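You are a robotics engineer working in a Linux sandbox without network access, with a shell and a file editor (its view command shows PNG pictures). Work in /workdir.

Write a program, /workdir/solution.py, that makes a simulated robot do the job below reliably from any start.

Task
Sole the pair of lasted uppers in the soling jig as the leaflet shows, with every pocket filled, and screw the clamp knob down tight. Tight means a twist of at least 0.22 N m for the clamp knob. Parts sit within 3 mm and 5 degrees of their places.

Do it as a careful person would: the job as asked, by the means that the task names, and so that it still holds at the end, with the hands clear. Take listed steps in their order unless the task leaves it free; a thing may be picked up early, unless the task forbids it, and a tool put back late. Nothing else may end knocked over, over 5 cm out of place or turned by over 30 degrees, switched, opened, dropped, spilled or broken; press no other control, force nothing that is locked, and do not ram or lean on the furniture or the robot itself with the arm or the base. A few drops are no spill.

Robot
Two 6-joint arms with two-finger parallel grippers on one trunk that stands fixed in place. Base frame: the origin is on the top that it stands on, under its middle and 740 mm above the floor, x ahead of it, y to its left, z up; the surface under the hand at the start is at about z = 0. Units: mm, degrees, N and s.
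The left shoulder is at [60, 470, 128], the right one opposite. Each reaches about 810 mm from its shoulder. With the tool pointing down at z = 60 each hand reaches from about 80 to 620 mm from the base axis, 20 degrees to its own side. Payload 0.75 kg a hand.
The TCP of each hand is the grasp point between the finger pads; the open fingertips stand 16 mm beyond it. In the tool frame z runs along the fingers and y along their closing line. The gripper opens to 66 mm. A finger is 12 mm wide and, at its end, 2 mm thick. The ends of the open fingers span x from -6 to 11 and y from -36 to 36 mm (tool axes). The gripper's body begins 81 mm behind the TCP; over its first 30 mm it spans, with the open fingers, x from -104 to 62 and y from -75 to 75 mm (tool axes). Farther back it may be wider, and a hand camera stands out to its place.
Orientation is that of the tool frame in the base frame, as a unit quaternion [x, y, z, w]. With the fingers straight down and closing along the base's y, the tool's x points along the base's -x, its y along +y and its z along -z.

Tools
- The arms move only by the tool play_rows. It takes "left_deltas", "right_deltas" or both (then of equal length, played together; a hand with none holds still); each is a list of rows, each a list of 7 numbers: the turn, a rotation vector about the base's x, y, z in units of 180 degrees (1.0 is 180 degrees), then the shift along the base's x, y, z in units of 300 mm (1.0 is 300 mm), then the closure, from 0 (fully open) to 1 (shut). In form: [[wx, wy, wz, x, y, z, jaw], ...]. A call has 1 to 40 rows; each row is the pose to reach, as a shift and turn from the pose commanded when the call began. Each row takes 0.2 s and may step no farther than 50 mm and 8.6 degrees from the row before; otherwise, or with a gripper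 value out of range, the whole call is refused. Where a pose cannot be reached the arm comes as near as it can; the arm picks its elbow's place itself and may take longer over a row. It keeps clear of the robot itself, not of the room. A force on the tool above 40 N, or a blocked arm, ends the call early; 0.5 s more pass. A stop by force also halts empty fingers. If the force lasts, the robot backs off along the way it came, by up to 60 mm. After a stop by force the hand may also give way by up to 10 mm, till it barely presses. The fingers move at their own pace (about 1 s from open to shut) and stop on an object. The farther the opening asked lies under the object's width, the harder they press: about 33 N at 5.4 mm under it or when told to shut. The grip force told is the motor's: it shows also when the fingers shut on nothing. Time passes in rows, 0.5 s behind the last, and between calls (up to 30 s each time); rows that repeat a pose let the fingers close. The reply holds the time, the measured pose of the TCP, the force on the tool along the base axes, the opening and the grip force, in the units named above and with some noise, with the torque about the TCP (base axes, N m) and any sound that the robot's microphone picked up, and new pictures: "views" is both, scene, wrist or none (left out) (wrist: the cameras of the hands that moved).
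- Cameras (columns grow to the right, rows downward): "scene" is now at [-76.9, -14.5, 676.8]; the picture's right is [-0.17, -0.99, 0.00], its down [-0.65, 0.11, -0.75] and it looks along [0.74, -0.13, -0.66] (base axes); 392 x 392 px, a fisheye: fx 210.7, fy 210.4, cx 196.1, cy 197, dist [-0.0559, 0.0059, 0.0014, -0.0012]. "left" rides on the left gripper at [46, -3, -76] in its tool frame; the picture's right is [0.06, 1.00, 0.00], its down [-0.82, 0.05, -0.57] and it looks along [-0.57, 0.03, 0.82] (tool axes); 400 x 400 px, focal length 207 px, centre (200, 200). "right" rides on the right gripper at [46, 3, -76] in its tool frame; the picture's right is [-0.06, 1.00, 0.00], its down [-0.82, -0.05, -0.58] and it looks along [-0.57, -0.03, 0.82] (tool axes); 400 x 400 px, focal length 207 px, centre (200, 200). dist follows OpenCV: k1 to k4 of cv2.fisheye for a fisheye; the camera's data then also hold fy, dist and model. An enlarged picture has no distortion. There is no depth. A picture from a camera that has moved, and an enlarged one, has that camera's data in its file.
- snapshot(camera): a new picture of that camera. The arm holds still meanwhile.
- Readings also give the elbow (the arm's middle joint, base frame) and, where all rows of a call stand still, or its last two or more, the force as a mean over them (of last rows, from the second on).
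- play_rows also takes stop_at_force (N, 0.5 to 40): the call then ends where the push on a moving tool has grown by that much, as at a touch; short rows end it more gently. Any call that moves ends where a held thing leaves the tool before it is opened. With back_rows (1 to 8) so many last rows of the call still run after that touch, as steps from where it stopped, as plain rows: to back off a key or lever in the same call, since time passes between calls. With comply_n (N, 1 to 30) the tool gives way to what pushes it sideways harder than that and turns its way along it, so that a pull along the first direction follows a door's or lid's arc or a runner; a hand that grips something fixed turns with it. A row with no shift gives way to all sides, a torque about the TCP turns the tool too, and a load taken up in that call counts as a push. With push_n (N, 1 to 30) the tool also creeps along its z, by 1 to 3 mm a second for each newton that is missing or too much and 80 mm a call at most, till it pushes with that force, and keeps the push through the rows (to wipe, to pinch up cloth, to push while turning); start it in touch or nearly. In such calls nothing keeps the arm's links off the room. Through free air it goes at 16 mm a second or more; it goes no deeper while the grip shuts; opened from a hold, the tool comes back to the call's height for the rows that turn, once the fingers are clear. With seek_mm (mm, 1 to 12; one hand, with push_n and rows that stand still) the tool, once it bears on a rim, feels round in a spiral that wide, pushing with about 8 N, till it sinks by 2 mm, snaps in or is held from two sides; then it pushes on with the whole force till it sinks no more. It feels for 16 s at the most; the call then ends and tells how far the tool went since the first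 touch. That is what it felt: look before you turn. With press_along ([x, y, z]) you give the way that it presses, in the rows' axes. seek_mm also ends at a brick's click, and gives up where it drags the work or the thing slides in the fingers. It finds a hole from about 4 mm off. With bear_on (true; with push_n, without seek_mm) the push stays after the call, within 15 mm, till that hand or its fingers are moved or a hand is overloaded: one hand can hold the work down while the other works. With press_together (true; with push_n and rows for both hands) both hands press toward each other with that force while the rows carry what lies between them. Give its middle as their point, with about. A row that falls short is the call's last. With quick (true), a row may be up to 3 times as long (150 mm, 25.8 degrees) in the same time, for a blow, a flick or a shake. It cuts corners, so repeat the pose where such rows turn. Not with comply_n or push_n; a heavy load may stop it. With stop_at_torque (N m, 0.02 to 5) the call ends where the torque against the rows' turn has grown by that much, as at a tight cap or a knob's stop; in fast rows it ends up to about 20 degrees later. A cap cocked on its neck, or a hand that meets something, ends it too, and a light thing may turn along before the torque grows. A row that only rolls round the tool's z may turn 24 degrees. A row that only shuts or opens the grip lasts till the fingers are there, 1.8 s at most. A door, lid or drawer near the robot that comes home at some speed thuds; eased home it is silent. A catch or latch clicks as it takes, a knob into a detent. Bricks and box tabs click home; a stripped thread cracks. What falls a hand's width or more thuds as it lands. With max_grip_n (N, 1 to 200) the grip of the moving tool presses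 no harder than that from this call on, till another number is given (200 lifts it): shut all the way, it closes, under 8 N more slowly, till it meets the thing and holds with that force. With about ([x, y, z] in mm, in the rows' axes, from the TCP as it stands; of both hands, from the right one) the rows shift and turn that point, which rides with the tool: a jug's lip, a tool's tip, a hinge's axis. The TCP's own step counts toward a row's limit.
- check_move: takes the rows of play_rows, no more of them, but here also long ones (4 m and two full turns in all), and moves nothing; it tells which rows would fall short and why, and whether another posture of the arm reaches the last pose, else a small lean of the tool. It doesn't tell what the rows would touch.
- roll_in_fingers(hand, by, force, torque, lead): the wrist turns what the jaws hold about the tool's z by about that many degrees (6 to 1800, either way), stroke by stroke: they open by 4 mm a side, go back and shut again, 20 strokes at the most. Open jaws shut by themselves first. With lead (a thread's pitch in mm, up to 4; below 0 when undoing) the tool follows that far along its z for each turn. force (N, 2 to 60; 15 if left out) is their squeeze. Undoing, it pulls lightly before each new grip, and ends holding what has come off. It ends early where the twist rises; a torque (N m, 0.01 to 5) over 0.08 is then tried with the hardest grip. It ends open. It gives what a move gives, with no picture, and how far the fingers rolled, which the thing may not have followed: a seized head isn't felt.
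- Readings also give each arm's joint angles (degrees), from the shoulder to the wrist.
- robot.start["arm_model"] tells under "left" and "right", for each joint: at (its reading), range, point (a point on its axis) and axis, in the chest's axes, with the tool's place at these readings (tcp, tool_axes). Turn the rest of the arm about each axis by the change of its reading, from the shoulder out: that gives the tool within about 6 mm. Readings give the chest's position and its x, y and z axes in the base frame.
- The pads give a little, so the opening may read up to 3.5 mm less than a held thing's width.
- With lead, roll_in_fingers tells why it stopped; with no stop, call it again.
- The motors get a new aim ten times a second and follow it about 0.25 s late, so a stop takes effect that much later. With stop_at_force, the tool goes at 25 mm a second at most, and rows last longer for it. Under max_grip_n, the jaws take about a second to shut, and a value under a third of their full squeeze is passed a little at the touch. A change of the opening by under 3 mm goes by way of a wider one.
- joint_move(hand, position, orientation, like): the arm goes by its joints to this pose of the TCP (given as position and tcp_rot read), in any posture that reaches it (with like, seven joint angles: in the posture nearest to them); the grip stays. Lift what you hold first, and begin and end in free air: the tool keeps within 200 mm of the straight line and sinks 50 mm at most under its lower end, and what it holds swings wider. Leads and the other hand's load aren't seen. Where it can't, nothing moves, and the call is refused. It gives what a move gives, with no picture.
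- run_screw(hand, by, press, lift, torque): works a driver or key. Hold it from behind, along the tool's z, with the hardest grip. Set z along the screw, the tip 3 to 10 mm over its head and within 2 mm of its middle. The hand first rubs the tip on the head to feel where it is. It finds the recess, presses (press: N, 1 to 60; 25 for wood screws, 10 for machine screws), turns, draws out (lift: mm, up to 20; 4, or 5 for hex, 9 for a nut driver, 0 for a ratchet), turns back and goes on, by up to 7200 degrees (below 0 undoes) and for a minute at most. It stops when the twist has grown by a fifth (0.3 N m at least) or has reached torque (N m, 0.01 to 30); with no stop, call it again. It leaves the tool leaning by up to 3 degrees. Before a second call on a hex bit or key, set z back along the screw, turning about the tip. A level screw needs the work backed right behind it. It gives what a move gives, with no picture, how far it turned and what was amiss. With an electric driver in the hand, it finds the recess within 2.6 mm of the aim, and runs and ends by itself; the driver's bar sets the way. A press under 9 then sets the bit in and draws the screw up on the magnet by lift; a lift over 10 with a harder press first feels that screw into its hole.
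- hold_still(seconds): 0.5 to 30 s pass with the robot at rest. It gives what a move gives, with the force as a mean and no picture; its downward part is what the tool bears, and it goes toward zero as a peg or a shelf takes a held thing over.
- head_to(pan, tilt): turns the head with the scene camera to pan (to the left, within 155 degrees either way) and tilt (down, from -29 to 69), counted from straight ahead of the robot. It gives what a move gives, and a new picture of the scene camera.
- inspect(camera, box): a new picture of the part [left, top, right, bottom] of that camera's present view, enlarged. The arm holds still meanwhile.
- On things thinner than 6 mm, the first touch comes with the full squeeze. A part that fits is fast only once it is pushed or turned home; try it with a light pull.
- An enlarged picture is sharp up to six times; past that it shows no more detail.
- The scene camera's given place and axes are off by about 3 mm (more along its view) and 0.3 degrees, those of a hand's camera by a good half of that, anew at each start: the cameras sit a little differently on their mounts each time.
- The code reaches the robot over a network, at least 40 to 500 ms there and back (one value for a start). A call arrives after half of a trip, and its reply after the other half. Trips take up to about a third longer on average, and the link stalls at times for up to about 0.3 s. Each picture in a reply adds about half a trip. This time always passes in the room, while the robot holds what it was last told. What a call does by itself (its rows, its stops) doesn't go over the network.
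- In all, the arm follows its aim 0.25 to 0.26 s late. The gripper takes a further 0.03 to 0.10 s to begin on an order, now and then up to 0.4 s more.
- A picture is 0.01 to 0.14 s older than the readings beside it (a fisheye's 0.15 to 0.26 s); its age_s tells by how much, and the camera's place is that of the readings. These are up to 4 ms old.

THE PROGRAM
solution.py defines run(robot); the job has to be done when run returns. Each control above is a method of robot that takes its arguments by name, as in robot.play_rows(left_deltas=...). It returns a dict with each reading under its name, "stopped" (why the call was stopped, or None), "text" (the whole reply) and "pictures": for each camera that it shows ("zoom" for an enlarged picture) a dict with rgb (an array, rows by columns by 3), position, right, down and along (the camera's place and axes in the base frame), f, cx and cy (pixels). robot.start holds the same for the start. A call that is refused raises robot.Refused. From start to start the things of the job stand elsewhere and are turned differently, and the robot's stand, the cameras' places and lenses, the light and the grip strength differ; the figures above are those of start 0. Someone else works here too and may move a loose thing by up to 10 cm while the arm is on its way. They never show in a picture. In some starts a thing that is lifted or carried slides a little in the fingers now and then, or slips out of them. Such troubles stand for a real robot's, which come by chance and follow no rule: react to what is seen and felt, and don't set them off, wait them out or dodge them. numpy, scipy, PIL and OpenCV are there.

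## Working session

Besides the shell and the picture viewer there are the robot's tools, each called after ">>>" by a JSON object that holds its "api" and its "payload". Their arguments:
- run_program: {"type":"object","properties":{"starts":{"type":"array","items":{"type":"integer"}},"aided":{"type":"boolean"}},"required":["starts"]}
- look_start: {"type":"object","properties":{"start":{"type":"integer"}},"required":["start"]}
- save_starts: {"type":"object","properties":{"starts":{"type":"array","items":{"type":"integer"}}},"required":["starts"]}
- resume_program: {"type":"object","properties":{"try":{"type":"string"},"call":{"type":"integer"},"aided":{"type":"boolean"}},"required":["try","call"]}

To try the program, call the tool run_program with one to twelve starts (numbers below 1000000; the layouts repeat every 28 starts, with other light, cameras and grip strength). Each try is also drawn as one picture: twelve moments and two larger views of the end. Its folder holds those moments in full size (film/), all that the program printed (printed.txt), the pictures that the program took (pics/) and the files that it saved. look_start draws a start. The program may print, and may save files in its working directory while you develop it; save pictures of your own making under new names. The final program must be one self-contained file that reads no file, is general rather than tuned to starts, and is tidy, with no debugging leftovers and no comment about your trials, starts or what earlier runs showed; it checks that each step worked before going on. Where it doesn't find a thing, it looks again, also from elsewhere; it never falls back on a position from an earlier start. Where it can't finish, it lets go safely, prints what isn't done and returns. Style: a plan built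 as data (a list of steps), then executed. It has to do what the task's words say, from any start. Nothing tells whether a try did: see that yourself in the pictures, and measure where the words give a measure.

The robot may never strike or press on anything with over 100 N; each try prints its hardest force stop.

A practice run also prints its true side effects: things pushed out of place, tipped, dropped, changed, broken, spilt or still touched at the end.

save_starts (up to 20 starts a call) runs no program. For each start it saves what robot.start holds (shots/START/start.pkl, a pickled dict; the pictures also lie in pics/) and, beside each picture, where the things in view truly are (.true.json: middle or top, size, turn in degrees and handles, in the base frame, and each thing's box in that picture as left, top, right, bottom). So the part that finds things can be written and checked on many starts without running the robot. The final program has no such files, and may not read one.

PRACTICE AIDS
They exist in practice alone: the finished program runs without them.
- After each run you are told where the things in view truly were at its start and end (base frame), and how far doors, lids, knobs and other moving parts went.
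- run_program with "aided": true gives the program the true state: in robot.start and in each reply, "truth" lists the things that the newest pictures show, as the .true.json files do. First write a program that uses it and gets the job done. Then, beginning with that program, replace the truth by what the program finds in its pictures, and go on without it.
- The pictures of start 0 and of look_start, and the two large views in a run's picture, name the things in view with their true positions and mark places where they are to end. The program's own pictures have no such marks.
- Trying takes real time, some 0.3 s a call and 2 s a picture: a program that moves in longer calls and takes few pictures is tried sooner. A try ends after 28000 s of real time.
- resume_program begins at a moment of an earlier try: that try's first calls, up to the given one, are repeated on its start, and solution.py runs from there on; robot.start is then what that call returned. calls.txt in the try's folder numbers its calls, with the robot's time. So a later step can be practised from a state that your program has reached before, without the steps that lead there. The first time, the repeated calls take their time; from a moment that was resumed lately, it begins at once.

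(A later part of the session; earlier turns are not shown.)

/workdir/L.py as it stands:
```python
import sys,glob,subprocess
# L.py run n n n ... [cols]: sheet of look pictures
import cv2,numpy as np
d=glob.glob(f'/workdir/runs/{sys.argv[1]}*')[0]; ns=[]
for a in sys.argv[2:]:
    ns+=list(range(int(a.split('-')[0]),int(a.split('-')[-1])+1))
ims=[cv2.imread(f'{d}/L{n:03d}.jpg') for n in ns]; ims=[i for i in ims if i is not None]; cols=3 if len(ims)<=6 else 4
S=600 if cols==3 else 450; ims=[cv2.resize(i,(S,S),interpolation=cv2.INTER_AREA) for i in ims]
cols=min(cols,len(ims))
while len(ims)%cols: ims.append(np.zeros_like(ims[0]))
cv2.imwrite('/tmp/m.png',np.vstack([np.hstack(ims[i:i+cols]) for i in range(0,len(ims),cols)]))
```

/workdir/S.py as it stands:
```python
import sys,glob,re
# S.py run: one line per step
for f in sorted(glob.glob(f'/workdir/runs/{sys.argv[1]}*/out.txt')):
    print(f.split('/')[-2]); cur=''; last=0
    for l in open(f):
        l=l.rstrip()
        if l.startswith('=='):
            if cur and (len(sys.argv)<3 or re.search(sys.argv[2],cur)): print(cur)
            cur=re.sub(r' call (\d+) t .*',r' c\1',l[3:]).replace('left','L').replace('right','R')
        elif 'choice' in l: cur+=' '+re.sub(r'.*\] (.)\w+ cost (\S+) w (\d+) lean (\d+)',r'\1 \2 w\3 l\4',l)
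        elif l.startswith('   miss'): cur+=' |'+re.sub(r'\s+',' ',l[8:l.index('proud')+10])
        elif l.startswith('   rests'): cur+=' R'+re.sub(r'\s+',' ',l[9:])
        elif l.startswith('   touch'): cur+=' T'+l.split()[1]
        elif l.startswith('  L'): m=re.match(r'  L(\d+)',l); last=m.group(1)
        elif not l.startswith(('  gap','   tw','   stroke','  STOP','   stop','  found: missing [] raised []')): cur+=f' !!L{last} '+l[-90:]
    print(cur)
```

>>> {"api": "run_program", "payload": {"starts": [1,2,3,4,6,8,10,11,13,14,15,16]}}

```text
start 1: the program ran to its end; ended at 407 s after 183 calls; force stops 0; side effects: none; picture: runs/028_start1/film.png
truly, at the start (base frame, mm): left outsole middle [437.0, 174.0, 5.0], turned 0.0 degrees; left midsole middle [450.0, 265.0, 11.0], turned 6.0 degrees; lasted left upper middle [526.0, 411.0, 41.0], turned -76.0 degrees; cushion pad middle [509.0, 118.0, 5.0], turned 97.0 degrees; heel light middle [199.0, 309.0, 5.0], turned -7.0 degrees; arch shank middle [328.0, 321.0, 5.0], turned 180.0 degrees; press cap middle [162.0, 135.0, 9.0], turned 4.0 degrees; right outsole middle [375.0, -211.0, 5.0], turned -16.0 degrees; right midsole middle [455.0, -340.0, 11.0], turned -9.0 degrees; lasted right upper middle [383.0, -440.0, 41.0], turned 10.0 degrees; cushion pad middle [298.0, -350.0, 5.0], turned -120.0 degrees; cushion pad middle [327.0, -309.0, 5.0], turned -79.0 degrees; heel light middle [150.0, -381.0, 5.0], turned 67.0 degrees; arch shank middle [695.0, -295.0, 5.0], turned -70.0 degrees; press cap middle [296.0, 254.0, 9.0], turned -125.0 degrees; press bar middle [560.0, -499.0, 6.0], turned -175.0 degrees
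truly, at the end (base frame, mm): left outsole middle [413.0, 40.0, 17.0], turned 0.0 degrees; left midsole middle [413.0, 40.0, 27.0], turned 0.0 degrees; lasted left upper middle [526.0, 411.0, 41.0], turned -76.0 degrees; cushion pad middle [509.0, 118.0, 5.0], turned 97.0 degrees; cushion pad middle [438.0, 362.0, 5.0], turned -38.0 degrees; arch shank middle [417.0, 41.0, 27.0], turned 1.0 degrees; press cap middle [162.0, 135.0, 9.0], turned 4.0 degrees; right midsole middle [414.0, -81.0, 27.0], turned 0.0 degrees; lasted right upper middle [383.0, -440.0, 41.0], turned 10.0 degrees; cushion pad middle [298.0, -350.0, 5.0], turned -120.0 degrees; cushion pad middle [327.0, -309.0, 5.0], turned -79.0 degrees; heel light middle [150.0, -381.0, 5.0], turned 67.0 degrees; press cap middle [296.0, 254.0, 9.0], turned -125.0 degrees; press bar middle [560.0, -499.0, 6.0], turned -175.0 degrees; clamp knob middle [250.0, 22.0, 9.0], turned -79.0 degrees
right arch shank: the fingers did not close on the arch shank
right arch shank: the arch shank cannot be reached
right arch shank: the arch shank cannot be reached
right arch shank: the arch shank cannot be reached
right arch shank: the arch shank cannot be reached
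right arch shank: the arch shank cannot be reached
Not done: right arch shank, left heel light, right heel light, left heel pad, left outer pad, left inner pad, right heel pad, right outer pad, right inner pad, left upper, right upper, left cap, right cap, press bar, clamp knob, tightening
END calls 183 t 407.3 real 632

start 2: the program ran to its end; ended at 1324 s after 532 calls; force stops 0; side effects: none; picture: runs/028_start2/film.png
truly, at the start (base frame, mm): left outsole middle [357.0, 174.0, 5.0], turned -10.0 degrees; left midsole middle [524.0, 284.0, 11.0], turned -8.0 degrees; lasted left upper middle [535.0, 419.0, 41.0], turned 123.0 degrees; cushion pad middle [183.0, 222.0, 5.0], turned -51.0 degrees; cushion pad middle [391.0, 409.0, 5.0], turned 59.0 degrees; heel light middle [196.0, 339.0, 5.0], turned -18.0 degrees; arch shank middle [316.0, 310.0, 5.0], turned 154.0 degrees; press cap middle [133.0, 100.0, 9.0], turned 84.0 degrees; right outsole middle [437.0, -202.0, 5.0], turned 7.0 degrees; right midsole middle [620.0, -347.0, 11.0], turned -136.0 degrees; lasted right upper middle [448.0, -307.0, 41.0], turned -173.0 degrees; cushion pad middle [280.0, 24.0, 5.0], turned 161.0 degrees; cushion pad middle [246.0, -314.0, 5.0], turned -111.0 degrees; arch shank middle [311.0, -249.0, 5.0], turned -56.0 degrees; press cap middle [213.0, 115.0, 9.0], turned 135.0 degrees; press bar middle [436.0, -510.0, 6.0], turned -11.0 degrees
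truly, at the end (base frame, mm): left midsole middle [411.0, 40.0, 27.0], turned 0.0 degrees; lasted left upper middle [410.0, 40.0, 73.0], turned -1.0 degrees; press cap middle [370.0, -80.0, 115.0], turned 1.0 degrees; right outsole middle [412.0, -80.0, 16.0], turned 0.0 degrees; right midsole middle [412.0, -80.0, 27.0], turned 0.0 degrees; lasted right upper middle [413.0, -79.0, 73.0], turned 0.0 degrees; press cap middle [367.0, 42.0, 116.0], turned -1.0 degrees; press bar middle [369.0, -20.0, 131.0], turned -90.0 degrees; clamp knob middle [369.0, -20.0, 146.0], turned 120.0 degrees
right upper: the lasted right upper is not where it should be
END calls 532 t 1324.1 real 2068

start 3: the program ran to its end; ended at 1439 s after 531 calls; force stops 0; side effects: none; picture: runs/028_start3/film.png
truly, at the start (base frame, mm): left outsole middle [418.0, 160.0, 5.0], turned 174.0 degrees; left midsole middle [552.0, 296.0, 11.0], turned 150.0 degrees; lasted left upper middle [437.0, 443.0, 41.0], turned -11.0 degrees; cushion pad middle [185.0, 79.0, 5.0], turned 48.0 degrees; cushion pad middle [259.0, 430.0, 5.0], turned -128.0 degrees; heel light middle [275.0, 129.0, 5.0], turned 158.0 degrees; arch shank middle [252.0, 13.0, 5.0], turned -132.0 degrees; press cap middle [329.0, 248.0, 9.0], turned -133.0 degrees; right outsole middle [361.0, -235.0, 5.0], turned 22.0 degrees; right midsole middle [505.0, -372.0, 11.0], turned 2.0 degrees; lasted right upper middle [89.0, -291.0, 41.0], turned 177.0 degrees; cushion pad middle [491.0, -218.0, 5.0], turned -96.0 degrees; cushion pad middle [187.0, -129.0, 5.0], turned 74.0 degrees; heel light middle [284.0, -455.0, 5.0], turned 89.0 degrees; press cap middle [371.0, -411.0, 9.0], turned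 -28.0 degrees; press bar middle [662.0, -330.0, 6.0], turned -89.0 degrees
truly, at the end (base frame, mm): left outsole middle [413.0, 41.0, 16.0], turned 0.0 degrees; left midsole middle [413.0, 40.0, 27.0], turned 0.0 degrees; lasted left upper middle [413.0, 40.0, 73.0], turned 0.0 degrees; press cap middle [369.0, 41.0, 116.0], turned 180.0 degrees; right midsole middle [413.0, -80.0, 27.0], turned 0.0 degrees; lasted right upper middle [413.0, -79.0, 73.0], turned 0.0 degrees; press cap middle [370.0, -80.0, 115.0], turned -179.0 degrees; press bar middle [369.0, -20.0, 131.0], turned -89.0 degrees; clamp knob middle [369.0, -20.0, 146.0], turned 7.0 degrees
press bar: the press bar is not where it should be
END calls 531 t 1438.7 real 2098

start 4: the program ran to its end; ended at 1788 s after 648 calls; force stops 0; side effects: none; picture: runs/028_start4/film.png
truly, at the start (base frame, mm): left outsole middle [305.0, 215.0, 5.0], turned 3.0 degrees; left midsole middle [518.0, 320.0, 11.0], turned 7.0 degrees; lasted left upper middle [441.0, 485.0, 41.0], turned 55.0 degrees; cushion pad middle [271.0, 333.0, 5.0], turned 1.0 degrees; cushion pad middle [206.0, 151.0, 5.0], turned 17.0 degrees; heel light middle [206.0, 419.0, 5.0], turned -94.0 degrees; arch shank middle [260.0, 398.0, 5.0], turned 26.0 degrees; press cap middle [192.0, -54.0, 9.0], turned 90.0 degrees; right outsole middle [345.0, -178.0, 5.0], turned 0.0 degrees; right midsole middle [361.0, -289.0, 11.0], turned 5.0 degrees; lasted right upper middle [315.0, -445.0, 41.0], turned -66.0 degrees; cushion pad middle [194.0, 1.0, 5.0], turned -75.0 degrees; cushion pad middle [348.0, -115.0, 5.0], turned 154.0 degrees; press cap middle [215.0, -140.0, 9.0], turned -149.0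 degrees; press bar middle [609.0, -279.0, 6.0], turned 89.0 degrees; clamp knob middle [130.0, 339.0, 9.0], turned -82.0 degrees
truly, at the end (base frame, mm): left outsole middle [362.0, 90.0, 16.0], turned 0.0 degrees; left midsole middle [362.0, 90.0, 27.0], turned 0.0 degrees; lasted left upper middle [362.0, 89.0, 73.0], turned 0.0 degrees; press cap middle [319.0, 90.0, 115.0], turned -180.0 degrees; right outsole middle [362.0, -30.0, 16.0], turned 0.0 degrees; right midsole middle [361.0, -30.0, 27.0], turned 0.0 degrees; lasted right upper middle [361.0, -29.0, 73.0], turned 0.0 degrees; press cap middle [317.0, -31.0, 116.0], turned 0.0 degrees; press bar middle [318.0, 30.0, 130.0], turned 90.0 degrees; clamp knob middle [318.0, 30.0, 145.0], turned -97.0 degrees; left cavity frame middle [388.0, -789.0, 14.0], turned -90.0 degrees
left arch shank: the arch shank is not where it should be
left arch shank: the fingers did not close on the arch shank
left inner pad: the fingers did not close on the cushion pad
left inner pad: the fingers did not close on the cushion pad
right heel pad: the fingers did not close on the cushion pad
END calls 648 t 1788.0 real 2543

start 6: the program ran to its end; ended at 1421 s after 553 calls; force stops 0; side effects: none; picture: runs/028_start6/film.png
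truly, at the start (base frame, mm): left outsole middle [442.0, 165.0, 5.0], turned 6.0 degrees; left midsole middle [569.0, 321.0, 11.0], turned -75.0 degrees; lasted left upper middle [279.0, 453.0, 41.0], turned 140.0 degrees; cushion pad middle [477.0, 242.0, 5.0], turned 165.0 degrees; cushion pad middle [250.0, -2.0, 5.0], turned -168.0 degrees; cushion pad middle [405.0, 242.0, 5.0], turned 37.0 degrees; heel light middle [364.0, 275.0, 5.0], turned -159.0 degrees; arch shank middle [423.0, 484.0, 5.0], turned -24.0 degrees; press cap middle [231.0, 272.0, 9.0], turned 103.0 degrees; right outsole middle [431.0, -220.0, 5.0], turned -6.0 degrees; right midsole middle [444.0, -309.0, 11.0], turned -1.0 degrees; lasted right upper middle [482.0, -509.0, 41.0], turned 35.0 degrees; cushion pad middle [348.0, -400.0, 5.0], turned 130.0 degrees; heel light middle [230.0, -456.0, 5.0], turned -170.0 degrees; arch shank middle [169.0, -336.0, 5.0], turned -163.0 degrees; press cap middle [296.0, -303.0, 9.0], turned -65.0 degrees
truly, at the end (base frame, mm): left outsole middle [413.0, 40.0, 16.0], turned 0.0 degrees; left midsole middle [412.0, 40.0, 27.0], turned 0.0 degrees; lasted left upper middle [412.0, 40.0, 73.0], turned 1.0 degrees; cushion pad middle [453.0, 49.0, 26.0], turned 140.0 degrees; cushion pad middle [358.0, 41.0, 26.0], turned 50.0 degrees; heel light middle [384.0, 40.0, 26.0], turned 0.0 degrees; press cap middle [368.0, 40.0, 115.0], turned 1.0 degrees; right midsole middle [412.0, -80.0, 27.0], turned 0.0 degrees; lasted right upper middle [413.0, -79.0, 73.0], turned 0.0 degrees; press cap middle [369.0, -80.0, 116.0], turned 1.0 degrees; press bar middle [368.0, -20.0, 131.0], turned 90.0 degrees; clamp knob middle [369.0, -20.0, 146.0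], turned -88.0 degrees
right arch shank: the arch shank is not where it should be
END calls 553 t 1420.8 real 2153

start 8: the program ran to its end; ended at 1398 s after 586 calls; force stops 0; side effects: none; picture: runs/028_start8/film.png
truly, at the start (base frame, mm): left outsole middle [427.0, 170.0, 5.0], turned 1.0 degrees; left midsole middle [550.0, 259.0, 11.0], turned -2.0 degrees; lasted left upper middle [478.0, 364.0, 41.0], turned -11.0 degrees; cushion pad middle [218.0, 266.0, 5.0], turned 71.0 degrees; cushion pad middle [294.0, 477.0, 5.0], turned 60.0 degrees; heel light middle [398.0, 445.0, 5.0], turned -96.0 degrees; arch shank middle [134.0, 279.0, 5.0], turned -172.0 degrees; press cap middle [156.0, 83.0, 9.0], turned -51.0 degrees; right outsole middle [432.0, -242.0, 5.0], turned -5.0 degrees; right midsole middle [511.0, -452.0, 11.0], turned -90.0 degrees; lasted right upper middle [274.0, -463.0, 41.0], turned -66.0 degrees; cushion pad middle [237.0, -160.0, 5.0], turned -33.0 degrees; cushion pad middle [207.0, -261.0, 5.0], turned 78.0 degrees; cushion pad middle [283.0, -194.0, 5.0], turned 123.0 degrees; arch shank middle [263.0, -85.0, 5.0], turned -27.0 degrees; press cap middle [262.0, 115.0, 9.0], turned 176.0 degrees
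truly, at the end (base frame, mm): left midsole middle [412.0, 40.0, 27.0], turned 0.0 degrees; lasted left upper middle [411.0, 40.0, 73.0], turned 1.0 degrees; press cap middle [369.0, -80.0, 115.0], turned -178.0 degrees; right outsole middle [412.0, -80.0, 16.0], turned 0.0 degrees; right midsole middle [413.0, -80.0, 27.0], turned 0.0 degrees; lasted right upper middle [412.0, -79.0, 73.0], turned 0.0 degrees; press cap middle [368.0, 40.0, 116.0], turned -179.0 degrees; press bar middle [369.0, -20.0, 131.0], turned -89.0 degrees; clamp knob middle [368.0, -20.0, 146.0], turned 171.0 degrees
left heel light: the heel light is not where it should be
right inner pad: the cushion pad is not where it should be
END calls 586 t 1397.8 real 2243

start 10: the program ran to its end; ended at 834 s after 411 calls; force stops 0; side effects: none; picture: runs/028_start10/film.png
truly, at the start (base frame, mm): left outsole middle [343.0, 159.0, 5.0], turned 1.0 degrees; left midsole middle [266.0, 308.0, 11.0], turned 180.0 degrees; lasted left upper middle [411.0, 448.0, 41.0], turned 68.0 degrees; cushion pad middle [226.0, 436.0, 5.0], turned -9.0 degrees; heel light middle [193.0, 42.0, 5.0], turned -170.0 degrees; press cap middle [157.0, 188.0, 9.0], turned -144.0 degrees; right outsole middle [292.0, -214.0, 5.0], turned 171.0 degrees; right midsole middle [556.0, -372.0, 11.0], turned 71.0 degrees; lasted right upper middle [277.0, -498.0, 41.0], turned -86.0 degrees; cushion pad middle [247.0, -381.0, 5.0], turned 90.0 degrees; cushion pad middle [150.0, -372.0, 5.0], turned -63.0 degrees; arch shank middle [109.0, -357.0, 5.0], turned 92.0 degrees; press cap middle [53.0, -327.0, 9.0], turned -147.0 degrees; press bar middle [398.0, -447.0, 6.0], turned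 109.0 degrees; clamp knob middle [138.0, 116.0, 9.0], turned -62.0 degrees; soling leaflet middle [547.0, -18.0, 133.0], turned -91.0 degrees
truly, at the end (base frame, mm): left outsole middle [313.0, 41.0, 17.0], turned 0.0 degrees; left midsole middle [313.0, 41.0, 27.0], turned 0.0 degrees; lasted left upper middle [411.0, 448.0, 41.0], turned 68.0 degrees; cushion pad middle [259.0, 43.0, 30.0], turned -153.0 degrees; heel light middle [285.0, 42.0, 27.0], turned 0.0 degrees; arch shank middle [318.0, 42.0, 27.0], turned 180.0 degrees; press cap middle [157.0, 188.0, 9.0], turned -144.0 degrees; right outsole middle [313.0, -81.0, 17.0], turned 0.0 degrees; right midsole middle [312.0, -81.0, 27.0], turned 0.0 degrees; lasted right upper middle [277.0, -498.0, 41.0], turned -86.0 degrees; cushion pad middle [247.0, -381.0, 5.0], turned 90.0 degrees; cushion pad middle [150.0, -372.0, 5.0], turned -63.0 degrees; heel light middle [284.0, -82.0, 27.0], turned 0.0 degrees; arch shank middle [317.0, -82.0, 27.0], turned 180.0 degrees; press cap middle [53.0, -327.0, 9.0], turned -147.0 degrees; press bar middle [398.0, -447.0, 6.0], turned 109.0 degrees
flush with its pocket
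left heel pad: the move ended early: stopped in row 4 (left hand): the held thing left the tool; the commanded pose is now the measured one
left heel pad: the move ended early: stopped in row 4 (left hand): the held thing left the tool; the commanded pose is now the measured one
left heel pad: the fingers did not close on the cushion pad
left heel pad: the fingers did not close on the cushion pad
left heel pad: the fingers did not close on the cushion pad
Not done: left heel pad, left outer pad, left inner pad, right heel pad, right outer pad, right inner pad, left upper, right upper, left cap, right cap, press bar, clamp knob, tightening
END calls 411 t 834.4 real 1250

start 11: the program ran to its end; ended at 1397 s after 564 calls; force stops 0; side effects: none; picture: runs/028_start11/film.png
truly, at the start (base frame, mm): left outsole middle [396.0, 86.0, 5.0], turned 180.0 degrees; left midsole middle [494.0, 204.0, 11.0], turned 168.0 degrees; lasted left upper middle [287.0, 230.0, 41.0], turned -100.0 degrees; cushion pad middle [302.0, 428.0, 5.0], turned -166.0 degrees; heel light middle [233.0, -27.0, 5.0], turned 132.0 degrees; arch shank middle [81.0, 201.0, 5.0], turned 92.0 degrees; press cap middle [52.0, 107.0, 9.0], turned 26.0 degrees; right outsole middle [381.0, -243.0, 5.0], turned 1.0 degrees; right midsole middle [354.0, -344.0, 11.0], turned 4.0 degrees; lasted right upper middle [459.0, -521.0, 41.0], turned 108.0 degrees; cushion pad middle [257.0, -407.0, 5.0], turned 5.0 degrees; cushion pad middle [237.0, -292.0, 5.0], turned -72.0 degrees; heel light middle [25.0, -305.0, 5.0], turned -88.0 degrees; arch shank middle [48.0, -199.0, 5.0], turned 139.0 degrees; press cap middle [260.0, -475.0, 9.0], turned 24.0 degrees; press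 bar middle [591.0, -434.0, 6.0], turned -39.0 degrees
truly, at the end (base frame, mm): left outsole middle [363.0, -10.0, 16.0], turned 0.0 degrees; left midsole middle [363.0, -10.0, 27.0], turned 0.0 degrees; lasted left upper middle [363.0, -10.0, 73.0], turned 1.0 degrees; cushion pad middle [308.0, -9.0, 27.0], turned -65.0 degrees; cushion pad middle [403.0, 0.0, 27.0], turned 18.0 degrees; press cap middle [319.0, -10.0, 116.0], turned 1.0 degrees; right outsole middle [363.0, -130.0, 16.0], turned 0.0 degrees; right midsole middle [363.0, -130.0, 27.0], turned 0.0 degrees; lasted right upper middle [363.0, -129.0, 73.0], turned -1.0 degrees; press bar middle [319.0, -70.0, 131.0], turned -90.0 degrees; clamp knob middle [319.0, -70.0, 146.0], turned 116.0 degrees
END calls 564 t 1397.0 real 2211

start 13: the program ran to its end; ended at 1671 s after 908 calls; force stops 0; side effects: none; picture: runs/028_start13/film.png
truly, at the start (base frame, mm): left outsole middle [441.0, 166.0, 5.0], turned -6.0 degrees; left midsole middle [145.0, 333.0, 11.0], turned -150.0 degrees; lasted left upper middle [610.0, 380.0, 41.0], turned 90.0 degrees; cushion pad middle [237.0, 96.0, 5.0], turned 78.0 degrees; cushion pad middle [323.0, 190.0, 5.0], turned -132.0 degrees; heel light middle [550.0, 381.0, 5.0], turned 66.0 degrees; arch shank middle [374.0, 332.0, 5.0], turned 152.0 degrees; press cap middle [220.0, -59.0, 9.0], turned 5.0 degrees; right outsole middle [629.0, -354.0, 5.0], turned 112.0 degrees; right midsole middle [431.0, -285.0, 11.0], turned 2.0 degrees; lasted right upper middle [490.0, -456.0, 41.0], turned 69.0 degrees; cushion pad middle [219.0, -256.0, 5.0], turned -173.0 degrees; cushion pad middle [378.0, -405.0, 5.0], turned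 -149.0 degrees; cushion pad middle [405.0, -448.0, 5.0], turned 98.0 degrees; arch shank middle [118.0, -181.0, 5.0], turned -113.0 degrees; press cap middle [272.0, -199.0, 9.0], turned -54.0 degrees
truly, at the end (base frame, mm): left midsole middle [412.0, 40.0, 27.0], turned 0.0 degrees; lasted left upper middle [411.0, 40.0, 73.0], turned -1.0 degrees; cushion pad middle [358.0, 41.0, 26.0], turned -56.0 degrees; cushion pad middle [452.0, 49.0, 26.0], turned -43.0 degrees; heel light middle [383.0, 41.0, 26.0], turned 0.0 degrees; arch shank middle [416.0, 41.0, 26.0], turned 0.0 degrees; press cap middle [368.0, 42.0, 115.0], turned 0.0 degrees; right outsole middle [412.0, -80.0, 16.0], turned 0.0 degrees; right midsole middle [413.0, -80.0, 27.0], turned 0.0 degrees; lasted right upper middle [413.0, -79.0, 73.0], turned -1.0 degrees; press bar middle [368.0, -20.0, 131.0], turned 90.0 degrees; clamp knob middle [369.0, -20.0, 146.0], turned 132.0 degrees
left midsole: the fingers did not close on the left midsole
END calls 908 t 1670.4 real 2389

start 14: the program ran to its end; ended at 1408 s after 513 calls; force stops 0; side effects: none; picture: runs/028_start14/film.png
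truly, at the start (base frame, mm): left outsole middle [264.0, 153.0, 5.0], turned 167.0 degrees; left midsole middle [471.0, 277.0, 11.0], turned -21.0 degrees; lasted left upper middle [203.0, 326.0, 41.0], turned 179.0 degrees; cushion pad middle [273.0, 48.0, 5.0], turned 29.0 degrees; cushion pad middle [312.0, 467.0, 5.0], turned 56.0 degrees; cushion pad middle [313.0, 236.0, 5.0], turned 140.0 degrees; heel light middle [140.0, 180.0, 5.0], turned -89.0 degrees; arch shank middle [396.0, 185.0, 5.0], turned -175.0 degrees; press cap middle [324.0, 350.0, 9.0], turned 104.0 degrees; right outsole middle [344.0, -217.0, 5.0], turned -1.0 degrees; right midsole middle [417.0, -313.0, 11.0], turned -1.0 degrees; lasted right upper middle [183.0, -317.0, 41.0], turned 158.0 degrees; cushion pad middle [551.0, -258.0, 5.0], turned -165.0 degrees; cushion pad middle [389.0, -474.0, 5.0], turned -33.0 degrees; cushion pad middle [412.0, -157.0, 5.0], turned 29.0 degrees; heel light middle [571.0, -478.0, 5.0], turned 26.0 degrees
truly, at the end (base frame, mm): left outsole middle [413.0, 40.0, 16.0], turned 0.0 degrees; left midsole middle [413.0, 40.0, 27.0], turned 0.0 degrees; lasted left upper middle [413.0, 40.0, 73.0], turned 1.0 degrees; cushion pad middle [359.0, 41.0, 27.0], turned 157.0 degrees; cushion pad middle [453.0, 49.0, 27.0], turned -39.0 degrees; arch shank middle [418.0, 41.0, 27.0], turned -180.0 degrees; press cap middle [369.0, 40.0, 116.0], turned 1.0 degrees; right outsole middle [413.0, -81.0, 16.0], turned 0.0 degrees; right midsole middle [413.0, -81.0, 27.0], turned 0.0 degrees; lasted right upper middle [413.0, -80.0, 73.0], turned 0.0 degrees; press cap middle [370.0, -81.0, 116.0], turned -179.0 degrees; press bar middle [369.0, -20.0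, 131.0], turned -71.0 degrees; clamp knob middle [368.0, -20.0, 146.0], turned 123.0 degrees
END calls 513 t 1408.0 real 2066

start 15: the program ran to its end; ended at 744 s after 341 calls; force stops 0; side effects: none; picture: runs/028_start15/film.png
truly, at the start (base frame, mm): left outsole middle [380.0, 157.0, 5.0], turned 2.0 degrees; left midsole middle [538.0, 305.0, 11.0], turned 163.0 degrees; lasted left upper middle [385.0, 471.0, 41.0], turned 130.0 degrees; cushion pad middle [314.0, -172.0, 5.0], turned -25.0 degrees; cushion pad middle [292.0, 224.0, 5.0], turned 5.0 degrees; heel light middle [243.0, -61.0, 5.0], turned 40.0 degrees; arch shank middle [199.0, 214.0, 5.0], turned 107.0 degrees; press cap middle [359.0, 258.0, 9.0], turned -123.0 degrees; right outsole middle [437.0, -214.0, 5.0], turned 0.0 degrees; right midsole middle [425.0, -305.0, 11.0], turned -4.0 degrees; lasted right upper middle [461.0, -445.0, 41.0], turned 128.0 degrees; cushion pad middle [297.0, -330.0, 5.0], turned -136.0 degrees; cushion pad middle [328.0, -468.0, 5.0], turned -120.0 degrees; heel light middle [168.0, -266.0, 5.0], turned 80.0 degrees; arch shank middle [284.0, -399.0, 5.0], turned 89.0 degrees; press cap middle [198.0, -334.0, 9.0], turned -51.0 degrees
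truly, at the end (base frame, mm): left midsole middle [413.0, 41.0, 27.0], turned -1.0 degrees; lasted left upper middle [385.0, 471.0, 41.0], turned 130.0 degrees; cushion pad middle [359.0, 43.0, 27.0], turned 117.0 degrees; cushion pad middle [453.0, 50.0, 31.0], turned 91.0 degrees; heel light middle [385.0, 42.0, 27.0], turned -1.0 degrees; arch shank middle [418.0, 42.0, 27.0], turned 179.0 degrees; press cap middle [359.0, 258.0, 9.0], turned -123.0 degrees; right midsole middle [413.0, -80.0, 27.0], turned 0.0 degrees; lasted right upper middle [461.0, -445.0, 41.0], turned 128.0 degrees; cushion pad middle [222.0, -487.0, 5.0], turned -72.0 degrees; cushion pad middle [297.0, -330.0, 5.0], turned -136.0 degrees; cushion pad middle [328.0, -468.0, 5.0], turned -120.0 degrees; press cap middle [198.0, -334.0, 9.0], turned -51.0 degrees; press bar middle [625.0, -421.0, 6.0], turned -5.0 degrees; clamp knob middle [250.0, -191.0, 9.0], turned 167.0 degrees
left outer pad: the cushion pad is not flush with its pocket
left outer pad: the move ended early: stopped in row 4 (left hand): the held thing left the tool; the commanded pose is now the measured one
left outer pad: the fingers did not close on the cushion pad
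left outer pad: the fingers did not close on the cushion pad
left outer pad: the fingers did not close on the cushion pad
left outer pad: the fingers did not close on the cushion pad
Not done: left outer pad, left inner pad, right heel pad, right outer pad, right inner pad, left upper, right upper, left cap, right cap, press bar, clamp knob, tightening
END calls 341 t 744.2 real 1090

start 16: the program ran to its end; ended at 1248 s after 524 calls; force stops 0; side effects: none; picture: runs/028_start16/film.png
truly, at the start (base frame, mm): left outsole middle [369.0, 214.0, 5.0], turned -1.0 degrees; left midsole middle [529.0, 328.0, 11.0], turned 87.0 degrees; lasted left upper middle [244.0, 507.0, 41.0], turned -171.0 degrees; heel light middle [257.0, 313.0, 5.0], turned 98.0 degrees; arch shank middle [266.0, 399.0, 5.0], turned 149.0 degrees; press cap middle [237.0, 203.0, 9.0], turned 83.0 degrees; right outsole middle [339.0, -169.0, 5.0], turned -4.0 degrees; right midsole middle [400.0, -293.0, 11.0], turned 16.0 degrees; lasted right upper middle [314.0, -422.0, 41.0], turned 20.0 degrees; cushion pad middle [220.0, -36.0, 5.0], turned 123.0 degrees; arch shank middle [191.0, -351.0, 5.0], turned 47.0 degrees; press cap middle [65.0, -217.0, 9.0], turned -94.0 degrees; press bar middle [592.0, -327.0, 6.0], turned 112.0 degrees; clamp knob middle [107.0, 179.0, 9.0], turned 56.0 degrees; soling leaflet middle [589.0, 4.0, 133.0], turned -91.0 degrees
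truly, at the end (base frame, mm): left outsole middle [362.0, 90.0, 16.0], turned 0.0 degrees; left midsole middle [363.0, 90.0, 27.0], turned 1.0 degrees; lasted left upper middle [362.0, 90.0, 73.0], turned 0.0 degrees; cushion pad middle [308.0, 91.0, 27.0], turned 17.0 degrees; heel light middle [334.0, 91.0, 27.0], turned 1.0 degrees; arch shank middle [367.0, 91.0, 27.0], turned 1.0 degrees; press cap middle [318.0, 91.0, 116.0], turned -1.0 degrees; right outsole middle [363.0, -30.0, 16.0], turned 0.0 degrees; right midsole middle [363.0, -30.0, 27.0], turned 0.0 degrees; lasted right upper middle [363.0, -29.0, 73.0], turned 0.0 degrees; press cap middle [320.0, -30.0, 115.0], turned 1.0 degrees; press bar middle [319.0, 30.0, 131.0], turned -90.0 degrees; clamp knob middle [318.0, 30.0, 146.0], turned -98.0 degrees; left cavity frame middle [388.0, -789.0, 14.0], turned -90.0 degrees
END calls 524 t 1248.0 real 2053
```

```bash
cd /workdir; python S.py 028_start10 'pad' | cut -c1-700; python S.py 028_start15 'pad' | cut -c1-700;  python S.py 028_start1/ 'shank' | cut -c1-500; grep -A14 -m1 "== right arch shank" runs/028_start1/out.txt | cut -c1-200; echo; grep -A60 "== press bar" runs/028_start14/out.txt | cut -c1-170
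```

```text
028_start10
L heel pad c252 l 4.6 w18 l6 |[-0.1 -0.5 3.3 -0.4 0.1 0. ] proud 2.0  |[-2.7 0.3 3.3 -0.3 0.2 -0.1] proud 2.3  |[-1.5 0.3 1.7 -0.3 0.2 -0. ] proud 0.4  T5.6 T4.9 T4.8 !!L98 left heel pad: the cushion pad is not flush with its pocket !!L98   found: missing [] raised [('cushion pad 8', 253.0, 43.0, 21.0)]
L heel pad c295 !!L103   examined cushion pad 8 [252.8  43.8  24. ] 75 tilt 3.3 [0.87 0.96 0.93 5.11 4.74 5.52] l 10.6 w18 l0 RELAY !!L109 ow 4 (left hand): the held thing left the tool; the commanded pose is now the measured one !!L109   found: missing [] raised [('cushion pad 13', 248.0, 45.0, 31.0)]
L heel pad c320 !!L114   examined cushion pad 13 [251.1  44.6  25.4] -6 tilt 2.8 [0.83 0.73 0.86 3.73 4.37 5.42] l 11.6 w18 l12 RELAY !!L120 ow 4 (left hand): the held thing left the tool; the commanded pose is now the measured one !!L120   found: missing [] raised [('cushion pad 13', 250.0, 44.0, 31.0)]
L heel pad c345 !!L125   examined cushion pad 13 [252.7  44.5  25.6] 5 tilt 6.1 [0.81 0.74 0.85 3.76 4.43 5.48] r 10.7 w18 l6 RELAY !!L131 left heel pad: the fingers did not close on the cushion pad !!L131   found: missing [] raised [('cushion pad 13', 249.0, 45.0, 31.0)]
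L heel pad c368 !!L136   examined cushion pad 13 [252.7  44.9  25.4] 7 tilt 3.6 [0.79 0.75 0.86 3.91 4.13 5.46] r 10.7 w18 l6 RELAY !!L142 left heel pad: the fingers did not close on the cushion pad !!L142   found: missing [] raised [('cushion pad 13', 249.0, 45.0, 31.0)]
L heel pad c394 !!L149   examined cushion pad 13 [252.6  45.1  25.5] -7 tilt 2.4 [0.81 0.69 0.87 3.53 4.34 5.43] l 11.0 w18 l12 RELAY !!L155 left heel pad: the fingers did not close on the cushion pad !!L155 inner pad, left upper, right upper, left cap, right cap, press bar, clamp knob, tightening !!L155 END calls 411 t 834.4 real 1250
028_start15
L heel pad c178 l 4.2 w18 l0 |[ 0.6 0.9 3.8 -0.2 0.3 0.2] proud -0.6 T-1.0
L outer pad c197 l 4.6 w18 l0 |[-1.1 -0.5 5.7 -0.6 0.5 -0.1] proud 1.4  T6.1 T6.7 T6.5 !!L84 left outer pad: the cushion pad is not flush with its pocket !!L84   found: missing [] raised [('cushion pad 9', 451.0, 49.0, 22.0)]
L outer pad c230 !!L89   examined cushion pad 9 [451.1  49.5  25. ] 74 tilt 3.0 [0.89 0.98 0.91 5.14 4.73 5.43] l 11.1 w18 l6 RELAY !!L95 ow 4 (left hand): the held thing left the tool; the commanded pose is now the measured one !!L95   found: missing [] raised [('cushion pad 13', 446.0, 49.0, 32.0)]
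L outer pad c255 !!L100   examined cushion pad 13 [451.1  50.1  26.2] 4 tilt 3.7 [0.85 0.76 0.87 3.65 4.39 5.38] l 11.2 w18 l6 RELAY !!L106 left outer pad: the fingers did not close on the cushion pad !!L106   found: missing [] raised [('cushion pad 13', 444.0, 49.0, 32.0)]
L outer pad c277 !!L111   examined cushion pad 13 [450.1  50.   25.5] 4 tilt 3.3 [0.87 0.77 0.9  3.79 4.6  5.47] l 11.3 w18 l6 RELAY !!L117 left outer pad: the fingers did not close on the cushion pad !!L117   found: missing [] raised [('cushion pad 13', 444.0, 49.0, 32.0)]
L outer pad c299 !!L120   examined cushion pad 13 [450.3  49.8  25.7] 1 tilt 1.3 [0.88 0.73 0.91 3.41 4.66 5.38] l 11.0 w18 l6 RELAY !!L126 left outer pad: the fingers did not close on the cushion pad !!L126   found: missing [] raised [('cushion pad 13', 445.0, 48.0, 32.0)]
L outer pad c323 !!L131   examined cushion pad 13 [451.   49.5  25.5] 3 tilt 3.2 [0.85 0.75 0.91 3.74 4.49 5.41] l 11.2 w18 l6 RELAY !!L137 left outer pad: the fingers did not close on the cushion pad !!L137 inner pad, left upper, right upper, left cap, right cap, press bar, clamp knob, tightening !!L137 END calls 341 t 744.2 real 1090
== right arch shank call 123 t 256
  choice arch shank 5 [ 697. -293.] right cost 17.3 w 34 lean 37 RELAY
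  L43 rch shank 5:0.88/56 sur 0.6 arm [-0.1 -0.   0.2] own [-1.5 -0.1  0.   0.   0.  -0.1]
  L44 rch shank 5:0.95/84 sur 0.7 arm [ 0.1  0.  -0.1] own [-0.1  0.6 -0.   0.  -0.   0.1]
  gap 0.0 -> 0.0 22.7N z 18.4 F [ 0.43 -0.77  3.38]
right arch shank: the fingers did not close on the arch shank
  gap 8.0 -> 8.1 0.2N z 16.7 F [-2.96 -0.99  3.05]
  found: missing ['arch shank 5'] raised []
  found: missing [] raised []
  L45 search
== right arch shank call 142 t 302
  examined arch shank 5 [ 701.6 -272.8    0. ] 106 tilt 0.0 [1.   1.   0.1  0.05 0.05 1.  ]
right arch shank: the arch shank cannot be reached
  found: missing ['arch shank 5'] raised []
  found: missing [] raised []

== press bar call 375 t 895
  choice press bar 18 [ 627. -346.] right cost 4.1 w 28 lean 12 
  L157 ress bar 18:0.64/206 sur 1.1 arm [ 0.1 -0.   0.4] own [-0.   1.9  0.   0.  -0.  -0.2]
  L158 ress bar 18:0.64/206 sur 1.1 arm [ 0.1 -0.   0.4] own [-0.   1.9  0.   0.  -0.  -0.2]
  L159 ress bar 18:0.64/206 sur 1.1 arm [ 0.1 -0.   0.4] own [-0.   1.9  0.   0.  -0.  -0.2]
  L160 ress bar 18:0.64/259 sur 1.0 arm [0.1 0.  0.4] own [-0.5 -0.1  0.1 -0.   0.   0.2]
  L161 ress bar 18:0.63/261 sur 1.0 arm [0.1 0.  0.3] own [-0.5 -0.2  0.1 -0.   0.   0.2]
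  L162 ress bar 18:0.63/261 sur 1.0 arm [0.1 0.  0.3] own [-0.5 -0.2  0.1 -0.   0.   0.2]
  gap 0.0 -> 27.5 31.6N z 20.9 F [-6.9  -2.24  2.67]
  L163 ress bar 18:0.89/286 jig:0.60/138 sur 1.8 arm [-0.2 -0.3  0.5] own [ 0.7 -0.2  0.1  0.6 -0.1 -0. ]
  L164 ress bar 18:0.81/288 jig:0.70/142 sur 1.7 arm [-0.1 -0.2  0.1] own [ 0.1  0.  -0.  -0.1 -0.   0. ]
  L165 ress bar 18:0.68/278 jig:0.69/141 sur 1.5 arm [-0.1 -0.1  0.1] own [ 0.   0.   0.2 -0.1  0.3 -0. ]
  L166 ress bar 18:0.68/279 jig:0.69/140 sur 1.7 arm [-0.1 -0.1  0.1] own [ 0.3 -0.1 -0.3 -0.1  0.5 -0.1]
  L167 ress bar 18:0.68/279 jig:0.69/140 sur 1.7 arm [-0.1 -0.1  0.1] own [ 0.3 -0.1 -0.3 -0.1  0.5 -0.1]
   miss [-1.3  0.4  1.5 -0.2 -0.  -0.2] proud 1.6 stop 0.0 [-2.9 -4.4 -7.4]
  gap 32.6 -> 32.5 0.1N z 150.1 F [ 0.46  0.26 -2.99]
  L168 ress bar 18:0.52/194 sur 2.4 arm [-0.1 -0.  -0.1] own [-0.3 -0.1  0.8  0.1  0.8 -0.3]
  L169 ress bar 18:0.52/194 sur 2.4 arm [-0.1 -0.1 -0.2] own [ 0.2  0.3 -0.8 -0.  -0.2 -0.4]
  L170 ress bar 18:0.52/194 sur 2.4 arm [-0.1 -0.1 -0.2] own [ 0.2  0.3 -0.8 -0.  -0.2 -0.4]
   rests [ 0.2  0.3 -0.8 -0.  -0.2 -0.4] -0.5
== clamp knob call 393 t 951
  choice clamp knob 19 [243. -19.] right cost 2.9 w 36 lean 6 
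  L171 amp knob 19:0.84/50 sur 0.8 arm [-0. -0. -0.] own [-0.4  0.   0.   0.  -0.   0.4]
  L172 amp knob 19:0.68/67 sur 1.1 arm [0.1 0.2 0.2] own [-0.4  0.1 -0.   0.  -0.   0.6]
  L173 amp knob 19:0.68/67 sur 1.1 arm [0.1 0.2 0.2] own [-0.4  0.  -0.   0.  -0.   0.8]
  L174 amp knob 19:0.68/67 sur 1.1 arm [0.1 0.2 0.2] own [-0.4  0.  -0.   0.  -0.   0.8]
  gap 0.0 -> 35.9 30.7N z 25.0 F [-0.43 -1.53  5.2 ]
  L175 amp knob 19:0.61/76 jig:0.75/191 sur 1.8 arm [ 0.1 -0.1 -0.1] own [-0.6  0.   0.6 -0.1 -0.3  0. ]
  L176 amp knob 19:0.61/74 jig:0.76/189 sur 2.4 arm [ 0.1 -0.1 -0.1] own [-1.5 -0.   1.9  0.  -0.6  0.1]
  L177 amp knob 19:0.61/74 jig:0.76/189 sur 2.4 arm [ 0.1 -0.1 -0.1] own [-1.5 -0.   1.9  0.  -0.6  0.1]
  L178 amp knob 19:0.58/76 jig:0.79/199 sur 1.9 arm [ 0.2 -0.2  0.1] own [-0.3  0.1  0.4  0.  -0.2  0. ]
  L179 amp knob 19:0.58/76 jig:0.79/199 sur 1.9 arm [ 0.2 -0.2  0.1] own [-0.3  0.1  0.4  0.  -0.2  0. ]
  L180 amp knob 19:0.58/76 jig:0.79/199 sur 1.9 arm [ 0.2 -0.2  0.1] own [-0.3  0.1  0.4  0.  -0.2  0. ]
  L181 amp knob 19:0.61/74 jig:0.81/190 sur 2.4 arm [-0.3 -0.2 -0.1] own [-0.4 -0.   0.6  0.1 -0.1  0.1]
  L182 amp knob 19:0.61/75 jig:0.81/190 sur 2.3 arm [-0.3 -0.2 -0.1] own [-0.3  0.   0.5  0.1 -0.1  0.1]
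  L183 amp knob 19:0.61/75 jig:0.81/190 sur 2.3 arm [-0.3 -0.2 -0.1] own [-0.3  0.   0.5  0.1 -0.1  0.1]
   miss [ 1.3  0.2 -0.3 -0.1 -1.2  0. ] proud 0.0 stop 0.0 [-0.6 -1.4 -6.5]
  gap 41.0 -> 40.9 0.1N z 177.9 F [-3.34 -5.85 -5.26]
  L184 amp knob 19:0.66/43 sur 1.2 arm [-0.2 -0.  -0.1] own [-0.1 -0.1 -0.  -0.2 -0.   0.2]
  L185 amp knob 19:0.66/43 sur 1.2 arm [-0.2 -0.  -0.1] own [-0.1 -0.1 -0.  -0.2 -0.   0.2]
  L186 amp knob 19:0.66/43 sur 1.2 arm [-0.2 -0.  -0.1] own [-0.1 -0.1 -0.  -0.2 -0.   0.2]
   rests [-0.1 -0.1 -0.  -0.2 -0.   0.2] 0.0
== tightening call 410 t 1012
  wrench right 0.0
  L187 amp knob 19:0.71/65 sur 2.7 arm [-0.4  0.2  0.3] own [ 0.1 -0.2  0.   0.   0.   0. ]
  L188 amp knob 19:0.71/65 sur 2.7 arm [-0.3  0.1  0.4] own [ 0.2 -0.3  0.1  0.   0.  -0. ]
  L189 amp knob 19:0.71/65 sur 2.7 arm [-0.3  0.1  0.4] own [ 0.2 -0.3  0.1  0.   0.  -0. ]
  gap 0.0 -> 35.6 30.9N z 167.3 F [ 6.87 12.11  2.03]
   stroke 300 0.04 [ 0.2  0.  24.7] 145.0
  gap 48.0 -> 47.9 0.0N z 170.8 F [-0.56 -0.42 -4.45]
  L190 amp knob 19:0.67/74 sur 2.2 arm [ 0.1 -0.1 -0.2] own [ 0.1  0.   0.9  0.   0.  -0. ]
  L191 amp knob 19:0.67/74 sur 2.2 arm [ 0.1 -0.1 -0.2] own [ 0.1  0.   0.9  0.   0.  -0. ]
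  L192 amp knob 19:0.67/74 sur 2.2 arm [ 0.1 -0.1 -0.2] own [ 0.1  0.   0.9  0.   0.  -0. ]
  gap 0.0 -> 35.7 31.1N z 170.2 F [ 2.24  2.91 -2.01]
   stroke 599 0.05 [-0.6  0.9 26.9] 144.8
  gap 48.0 -> 47.9 0.1N z 169.0 F [13.35 20.04  6.03]
  L193 amp knob 19:0.70/76 sur 3.7 arm [-0.2 -0.1  0.1] own [ 0.   0.   1.2 -0.   0.  -0. ]
  L194 amp knob 19:0.70/76 sur 3.7 arm [-0.2 -0.1  0.1] own [ 0.   0.   1.2 -0.   0.  -0. ]
  L195 amp knob 19:0.70/76 sur 3.7 arm [-0.2 -0.1  0.1] own [ 0.   0.   1.2 -0.   0.  -0. ]
  gap 0.0 -> 35.6 31.1N z 169.0 F [-0.21  0.02 -1.57]
   stroke 899 0.06 [-0.9  0.6 22. ] 145.0
```

```bash
cd /workdir; for s in 2 3 4 6 8 11 13 14 16; do echo "-- $s"; sed -n '/== tightening/,$p' runs/028_start$s/out.txt | grep -E "wrench|stroke|stop at|tight |   tw" | awk '/stroke/{printf "%s(%s) ",$2,$3} /wrench/{printf "%s %.0f: ",$2,$3} /stop at/{printf "STOP%d/%.2f ",$3,$4} /   tw/{printf "[%s %s %s] ",$2,$4,$5} /  tight /{printf "z %s",$2} END{print ""}' | cut -c1-700; done; sed -n '/== tightening/,$p' runs/028_start14/out.txt | grep -E "gap|stroke" | cut -c1-100
```

```text
-- 2
right 0: 300(0.07) 599(0.06) 899(0.06) 1198(0.1) 1497(0.05) 1797(0.07) 2097(0.11) STOP2382/-0.19 [286.2 2.3 0.27] [289.1 2.4 0.34] [292.1 2.4 0.34] [295.0 2.5 0.35] [297.8 2.7 0.41] [300.6 2.9 0.43] 2397(0.43) z 138.4
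-- 3
right 1: 300(0.06) 599(0.06) 899(0.03) 1198(0.07) 1498(0.03) 1798(0.06) 2097(0.04) STOP2200/-0.15 [105.5 1.5 0.19] [108.6 1.4 0.22] [111.6 1.4 0.19] [114.2 1.8 0.24] [117.2 1.8 0.30] [120.2 1.8 0.27] [123.2 1.8 0.25] [126.2 1.8 0.29] [128.9 2.1 0.39] [131.9 2.1 0.37] [134.9 2.1 0.39] [138.1 1.9 0.40] [140.8 2.2 0.43] 2238(0.43) z 136.5
-- 4
left 0: 300(0.08) 599(0.11) 899(0.06) 1198(0.08) 1498(0.05) 1797(0.04) 2097(0.07) STOP2262/-0.12 [166.3 2.3 0.25] [169.6 2.0 0.20] [172.7 1.9 0.25] [175.4 2.2 0.23] [178.5 2.1 0.22] [181.7 1.9 0.28] [184.7 1.9 0.25] [187.3 2.3 0.24] [190.6 2.0 0.31] [192.8 2.8 0.35] [196.2 2.4 0.35] [199.5 2.1 0.27] [202.2 2.4 0.34] [205.5 2.1 0.37] [208.4 2.2 0.37] [211.0 2.6 0.40] [214.4 2.2 0.41] [217.1 2.5 0.36] [219.9 2.7 0.42] [222.9 2.7 0.35] [226.1 2.5 0.39] [229.1 2.5 0.48] 2326(0.48) z 137.4
-- 6
right 0: 299(0.04) 599(0.01) 898(0.01) 1198(0.08) 1497(0.08) 1797(0.0) 2096(0.06) STOP2189/-0.08 [94.6 1.9 0.21] [97.6 1.9 0.32] [100.9 1.6 0.16] [103.6 1.9 0.20] [106.6 1.9 0.21] [109.5 2.0 0.26] [112.5 2.0 0.35] [115.1 2.4 0.43] 2211(0.43) z 137.3
-- 8
right 0: 299(0.04) 599(0.08) 898(0.06) 1198(0.04) 1497(0.09) 1797(0.04) 2097(0.08) STOP2225/-0.14 [130.8 1.6 0.22] [133.7 1.7 0.23] [136.6 1.8 0.20] [139.7 1.7 0.28] [142.7 1.7 0.31] [145.6 1.8 0.29] [148.6 1.8 0.31] [151.3 2.1 0.35] [154.3 2.1 0.37] [157.2 2.2 0.36] [159.9 2.5 0.47] 2256(0.47) z 136.6
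-- 11
right 0: 299(0.05) 599(0.06) 898(0.06) 1198(0.12) 1497(0.05) 1796(0.1) 2095(0.01) STOP2193/-0.15 [99.4 1.4 0.21] [102.3 1.5 0.24] [105.0 1.8 0.25] [108.1 1.7 0.26] [111.0 1.8 0.31] [114.1 1.7 0.36] [116.8 2.0 0.37] [119.9 1.9 0.42] [122.7 2.1 0.42] 2218(0.42) z 136.9
-- 13
right 0: 299(0.08) 599(0.08) 898(0.06) 1198(0.12) 1497(0.03) 1797(0.03) 2096(0.07) STOP2176/-0.15 [81.7 1.7 0.21] [84.6 1.8 0.21] [87.4 2.0 0.24] [90.6 1.8 0.27] [93.5 1.9 0.29] [96.4 2.0 0.34] [99.3 2.1 0.32] [102.3 2.1 0.38] [105.0 2.4 0.39] [108.2 2.2 0.38] [111.0 2.4 0.43] 2207(0.43) z 137.2
-- 14
right 0: 300(0.04) 599(0.05) 899(0.06) 1198(0.05) 1498(0.01) 1797(0.08) 2096(0.05) 2396(0.07) 2696(0.13) STOP2812/-0.15 [117.9 2.0 0.20] [120.9 2.0 0.30] [124.0 1.9 0.28] [126.7 2.2 0.30] [129.7 2.2 0.35] [132.4 2.5 0.33] [135.5 2.4 0.30] [138.4 2.5 0.36] [141.5 2.4 0.39] [144.6 2.3 0.42] 2840(0.42) z 136.5
-- 16
left 0: 300(0.04) 599(0.09) 898(0.1) 1198(0.04) 1497(0.07) 1797(0.05) 2096(0.03) STOP2192/-0.15 [98.0 1.8 0.17] [101.1 1.7 0.23] [103.9 1.9 0.21] [107.1 1.7 0.24] [110.1 1.7 0.28] [112.9 1.9 0.29] [115.9 1.9 0.33] [118.7 2.1 0.31] [121.6 2.2 0.33] [124.6 2.2 0.39] [127.6 2.2 0.37] [130.4 2.4 0.44] 2227(0.44) z 136.9
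  gap 0.0 -> 35.6 30.9N z 167.3 F [ 6.87 12.11  2.03]
   stroke 300 0.04 [ 0.2  0.  24.7] 145.0
  gap 48.0 -> 47.9 0.0N z 170.8 F [-0.56 -0.42 -4.45]
  gap 0.0 -> 35.7 31.1N z 170.2 F [ 2.24  2.91 -2.01]
   stroke 599 0.05 [-0.6  0.9 26.9] 144.8
  gap 48.0 -> 47.9 0.1N z 169.0 F [13.35 20.04  6.03]
  gap 0.0 -> 35.6 31.1N z 169.0 F [-0.21  0.02 -1.57]
   stroke 899 0.06 [-0.9  0.6 22. ] 145.0
  gap 48.0 -> 47.5 0.1N z 167.3 F [ 1.59  4.06 -4.44]
  gap 0.0 -> 35.5 30.7N z 168.6 F [ 7.44 11.14 -0.62]
   stroke 1198 0.05 [-0.7  0.1 23.7] 144.2
  gap 48.0 -> 47.4 0.1N z 171.8 F [ 2.46  3.63 -3.36]
  gap 0.0 -> 35.4 31.1N z 168.4 F [-5.76 -8.8  -1.24]
   stroke 1498 0.01 [-1.   0.6 23.9] 143.3
  gap 48.0 -> 48.2 0.0N z 166.9 F [3.64 6.45 5.68]
  gap 0.0 -> 35.3 30.9N z 164.5 F [ 0.16  0.61 -4.4 ]
   stroke 1797 0.08 [-0.8 -0.6 21.2] 142.2
  gap 48.0 -> 48.3 0.0N z 167.6 F [-1.68 -2.7  -6.7 ]
  gap 0.0 -> 35.2 31.3N z 166.1 F [ 3.91  5.94 -0.56]
   stroke 2096 0.05 [-1.   0.5 24.2] 141.3
  gap 48.0 -> 48.3 0.1N z 165.8 F [ 1.74  3.75 -3.33]
  gap 0.0 -> 35.3 30.9N z 158.2 F [-2.35 -4.49  0.25]
   stroke 2396 0.07 [-0.6  0.7 16.9] 140.3
  gap 48.0 -> 48.0 0.1N z 157.2 F [1.28 1.35 0.02]
  gap 0.0 -> 35.0 31.4N z 156.3 F [-4.02 -6.88  1.05]
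   stroke 2696 0.13 [-0.8  0.3 16. ] 139.2
  gap 48.0 -> 48.1 0.1N z 155.4 F [-3.59 -6.41 -0.81]
  gap 0.0 -> 35.1 31.0N z 159.7 F [11.54 17.85  3.11]
   tw 117.9 lag 2.0 0.20 gap 35.1
   tw 120.9 lag 2.0 0.30 gap 35.1
   tw 124.0 lag 1.9 0.28 gap 35.1
   tw 126.7 lag 2.2 0.30 gap 35.1
   tw 129.7 lag 2.2 0.35 gap 35.1
   tw 132.4 lag 2.5 0.33 gap 35.1
   tw 135.5 lag 2.4 0.30 gap 35.1
   tw 138.4 lag 2.5 0.36 gap 35.1
   tw 141.5 lag 2.4 0.39 gap 35.1
   tw 144.6 lag 2.3 0.42 gap 35.1
   stroke 2840 0.42 [-0.6  0.3 21.1] 138.3
  gap 48.0 -> 48.5 0.0N z 163.3 F [ -8.68 -14.78  -6.43]
```

```bash
cd /workdir; python L.py 028_start14 187 190 193 196 199 202 205 208; ls runs/028_start14/L* | tail -1
```

```text
runs/028_start14/L219.jpg
```

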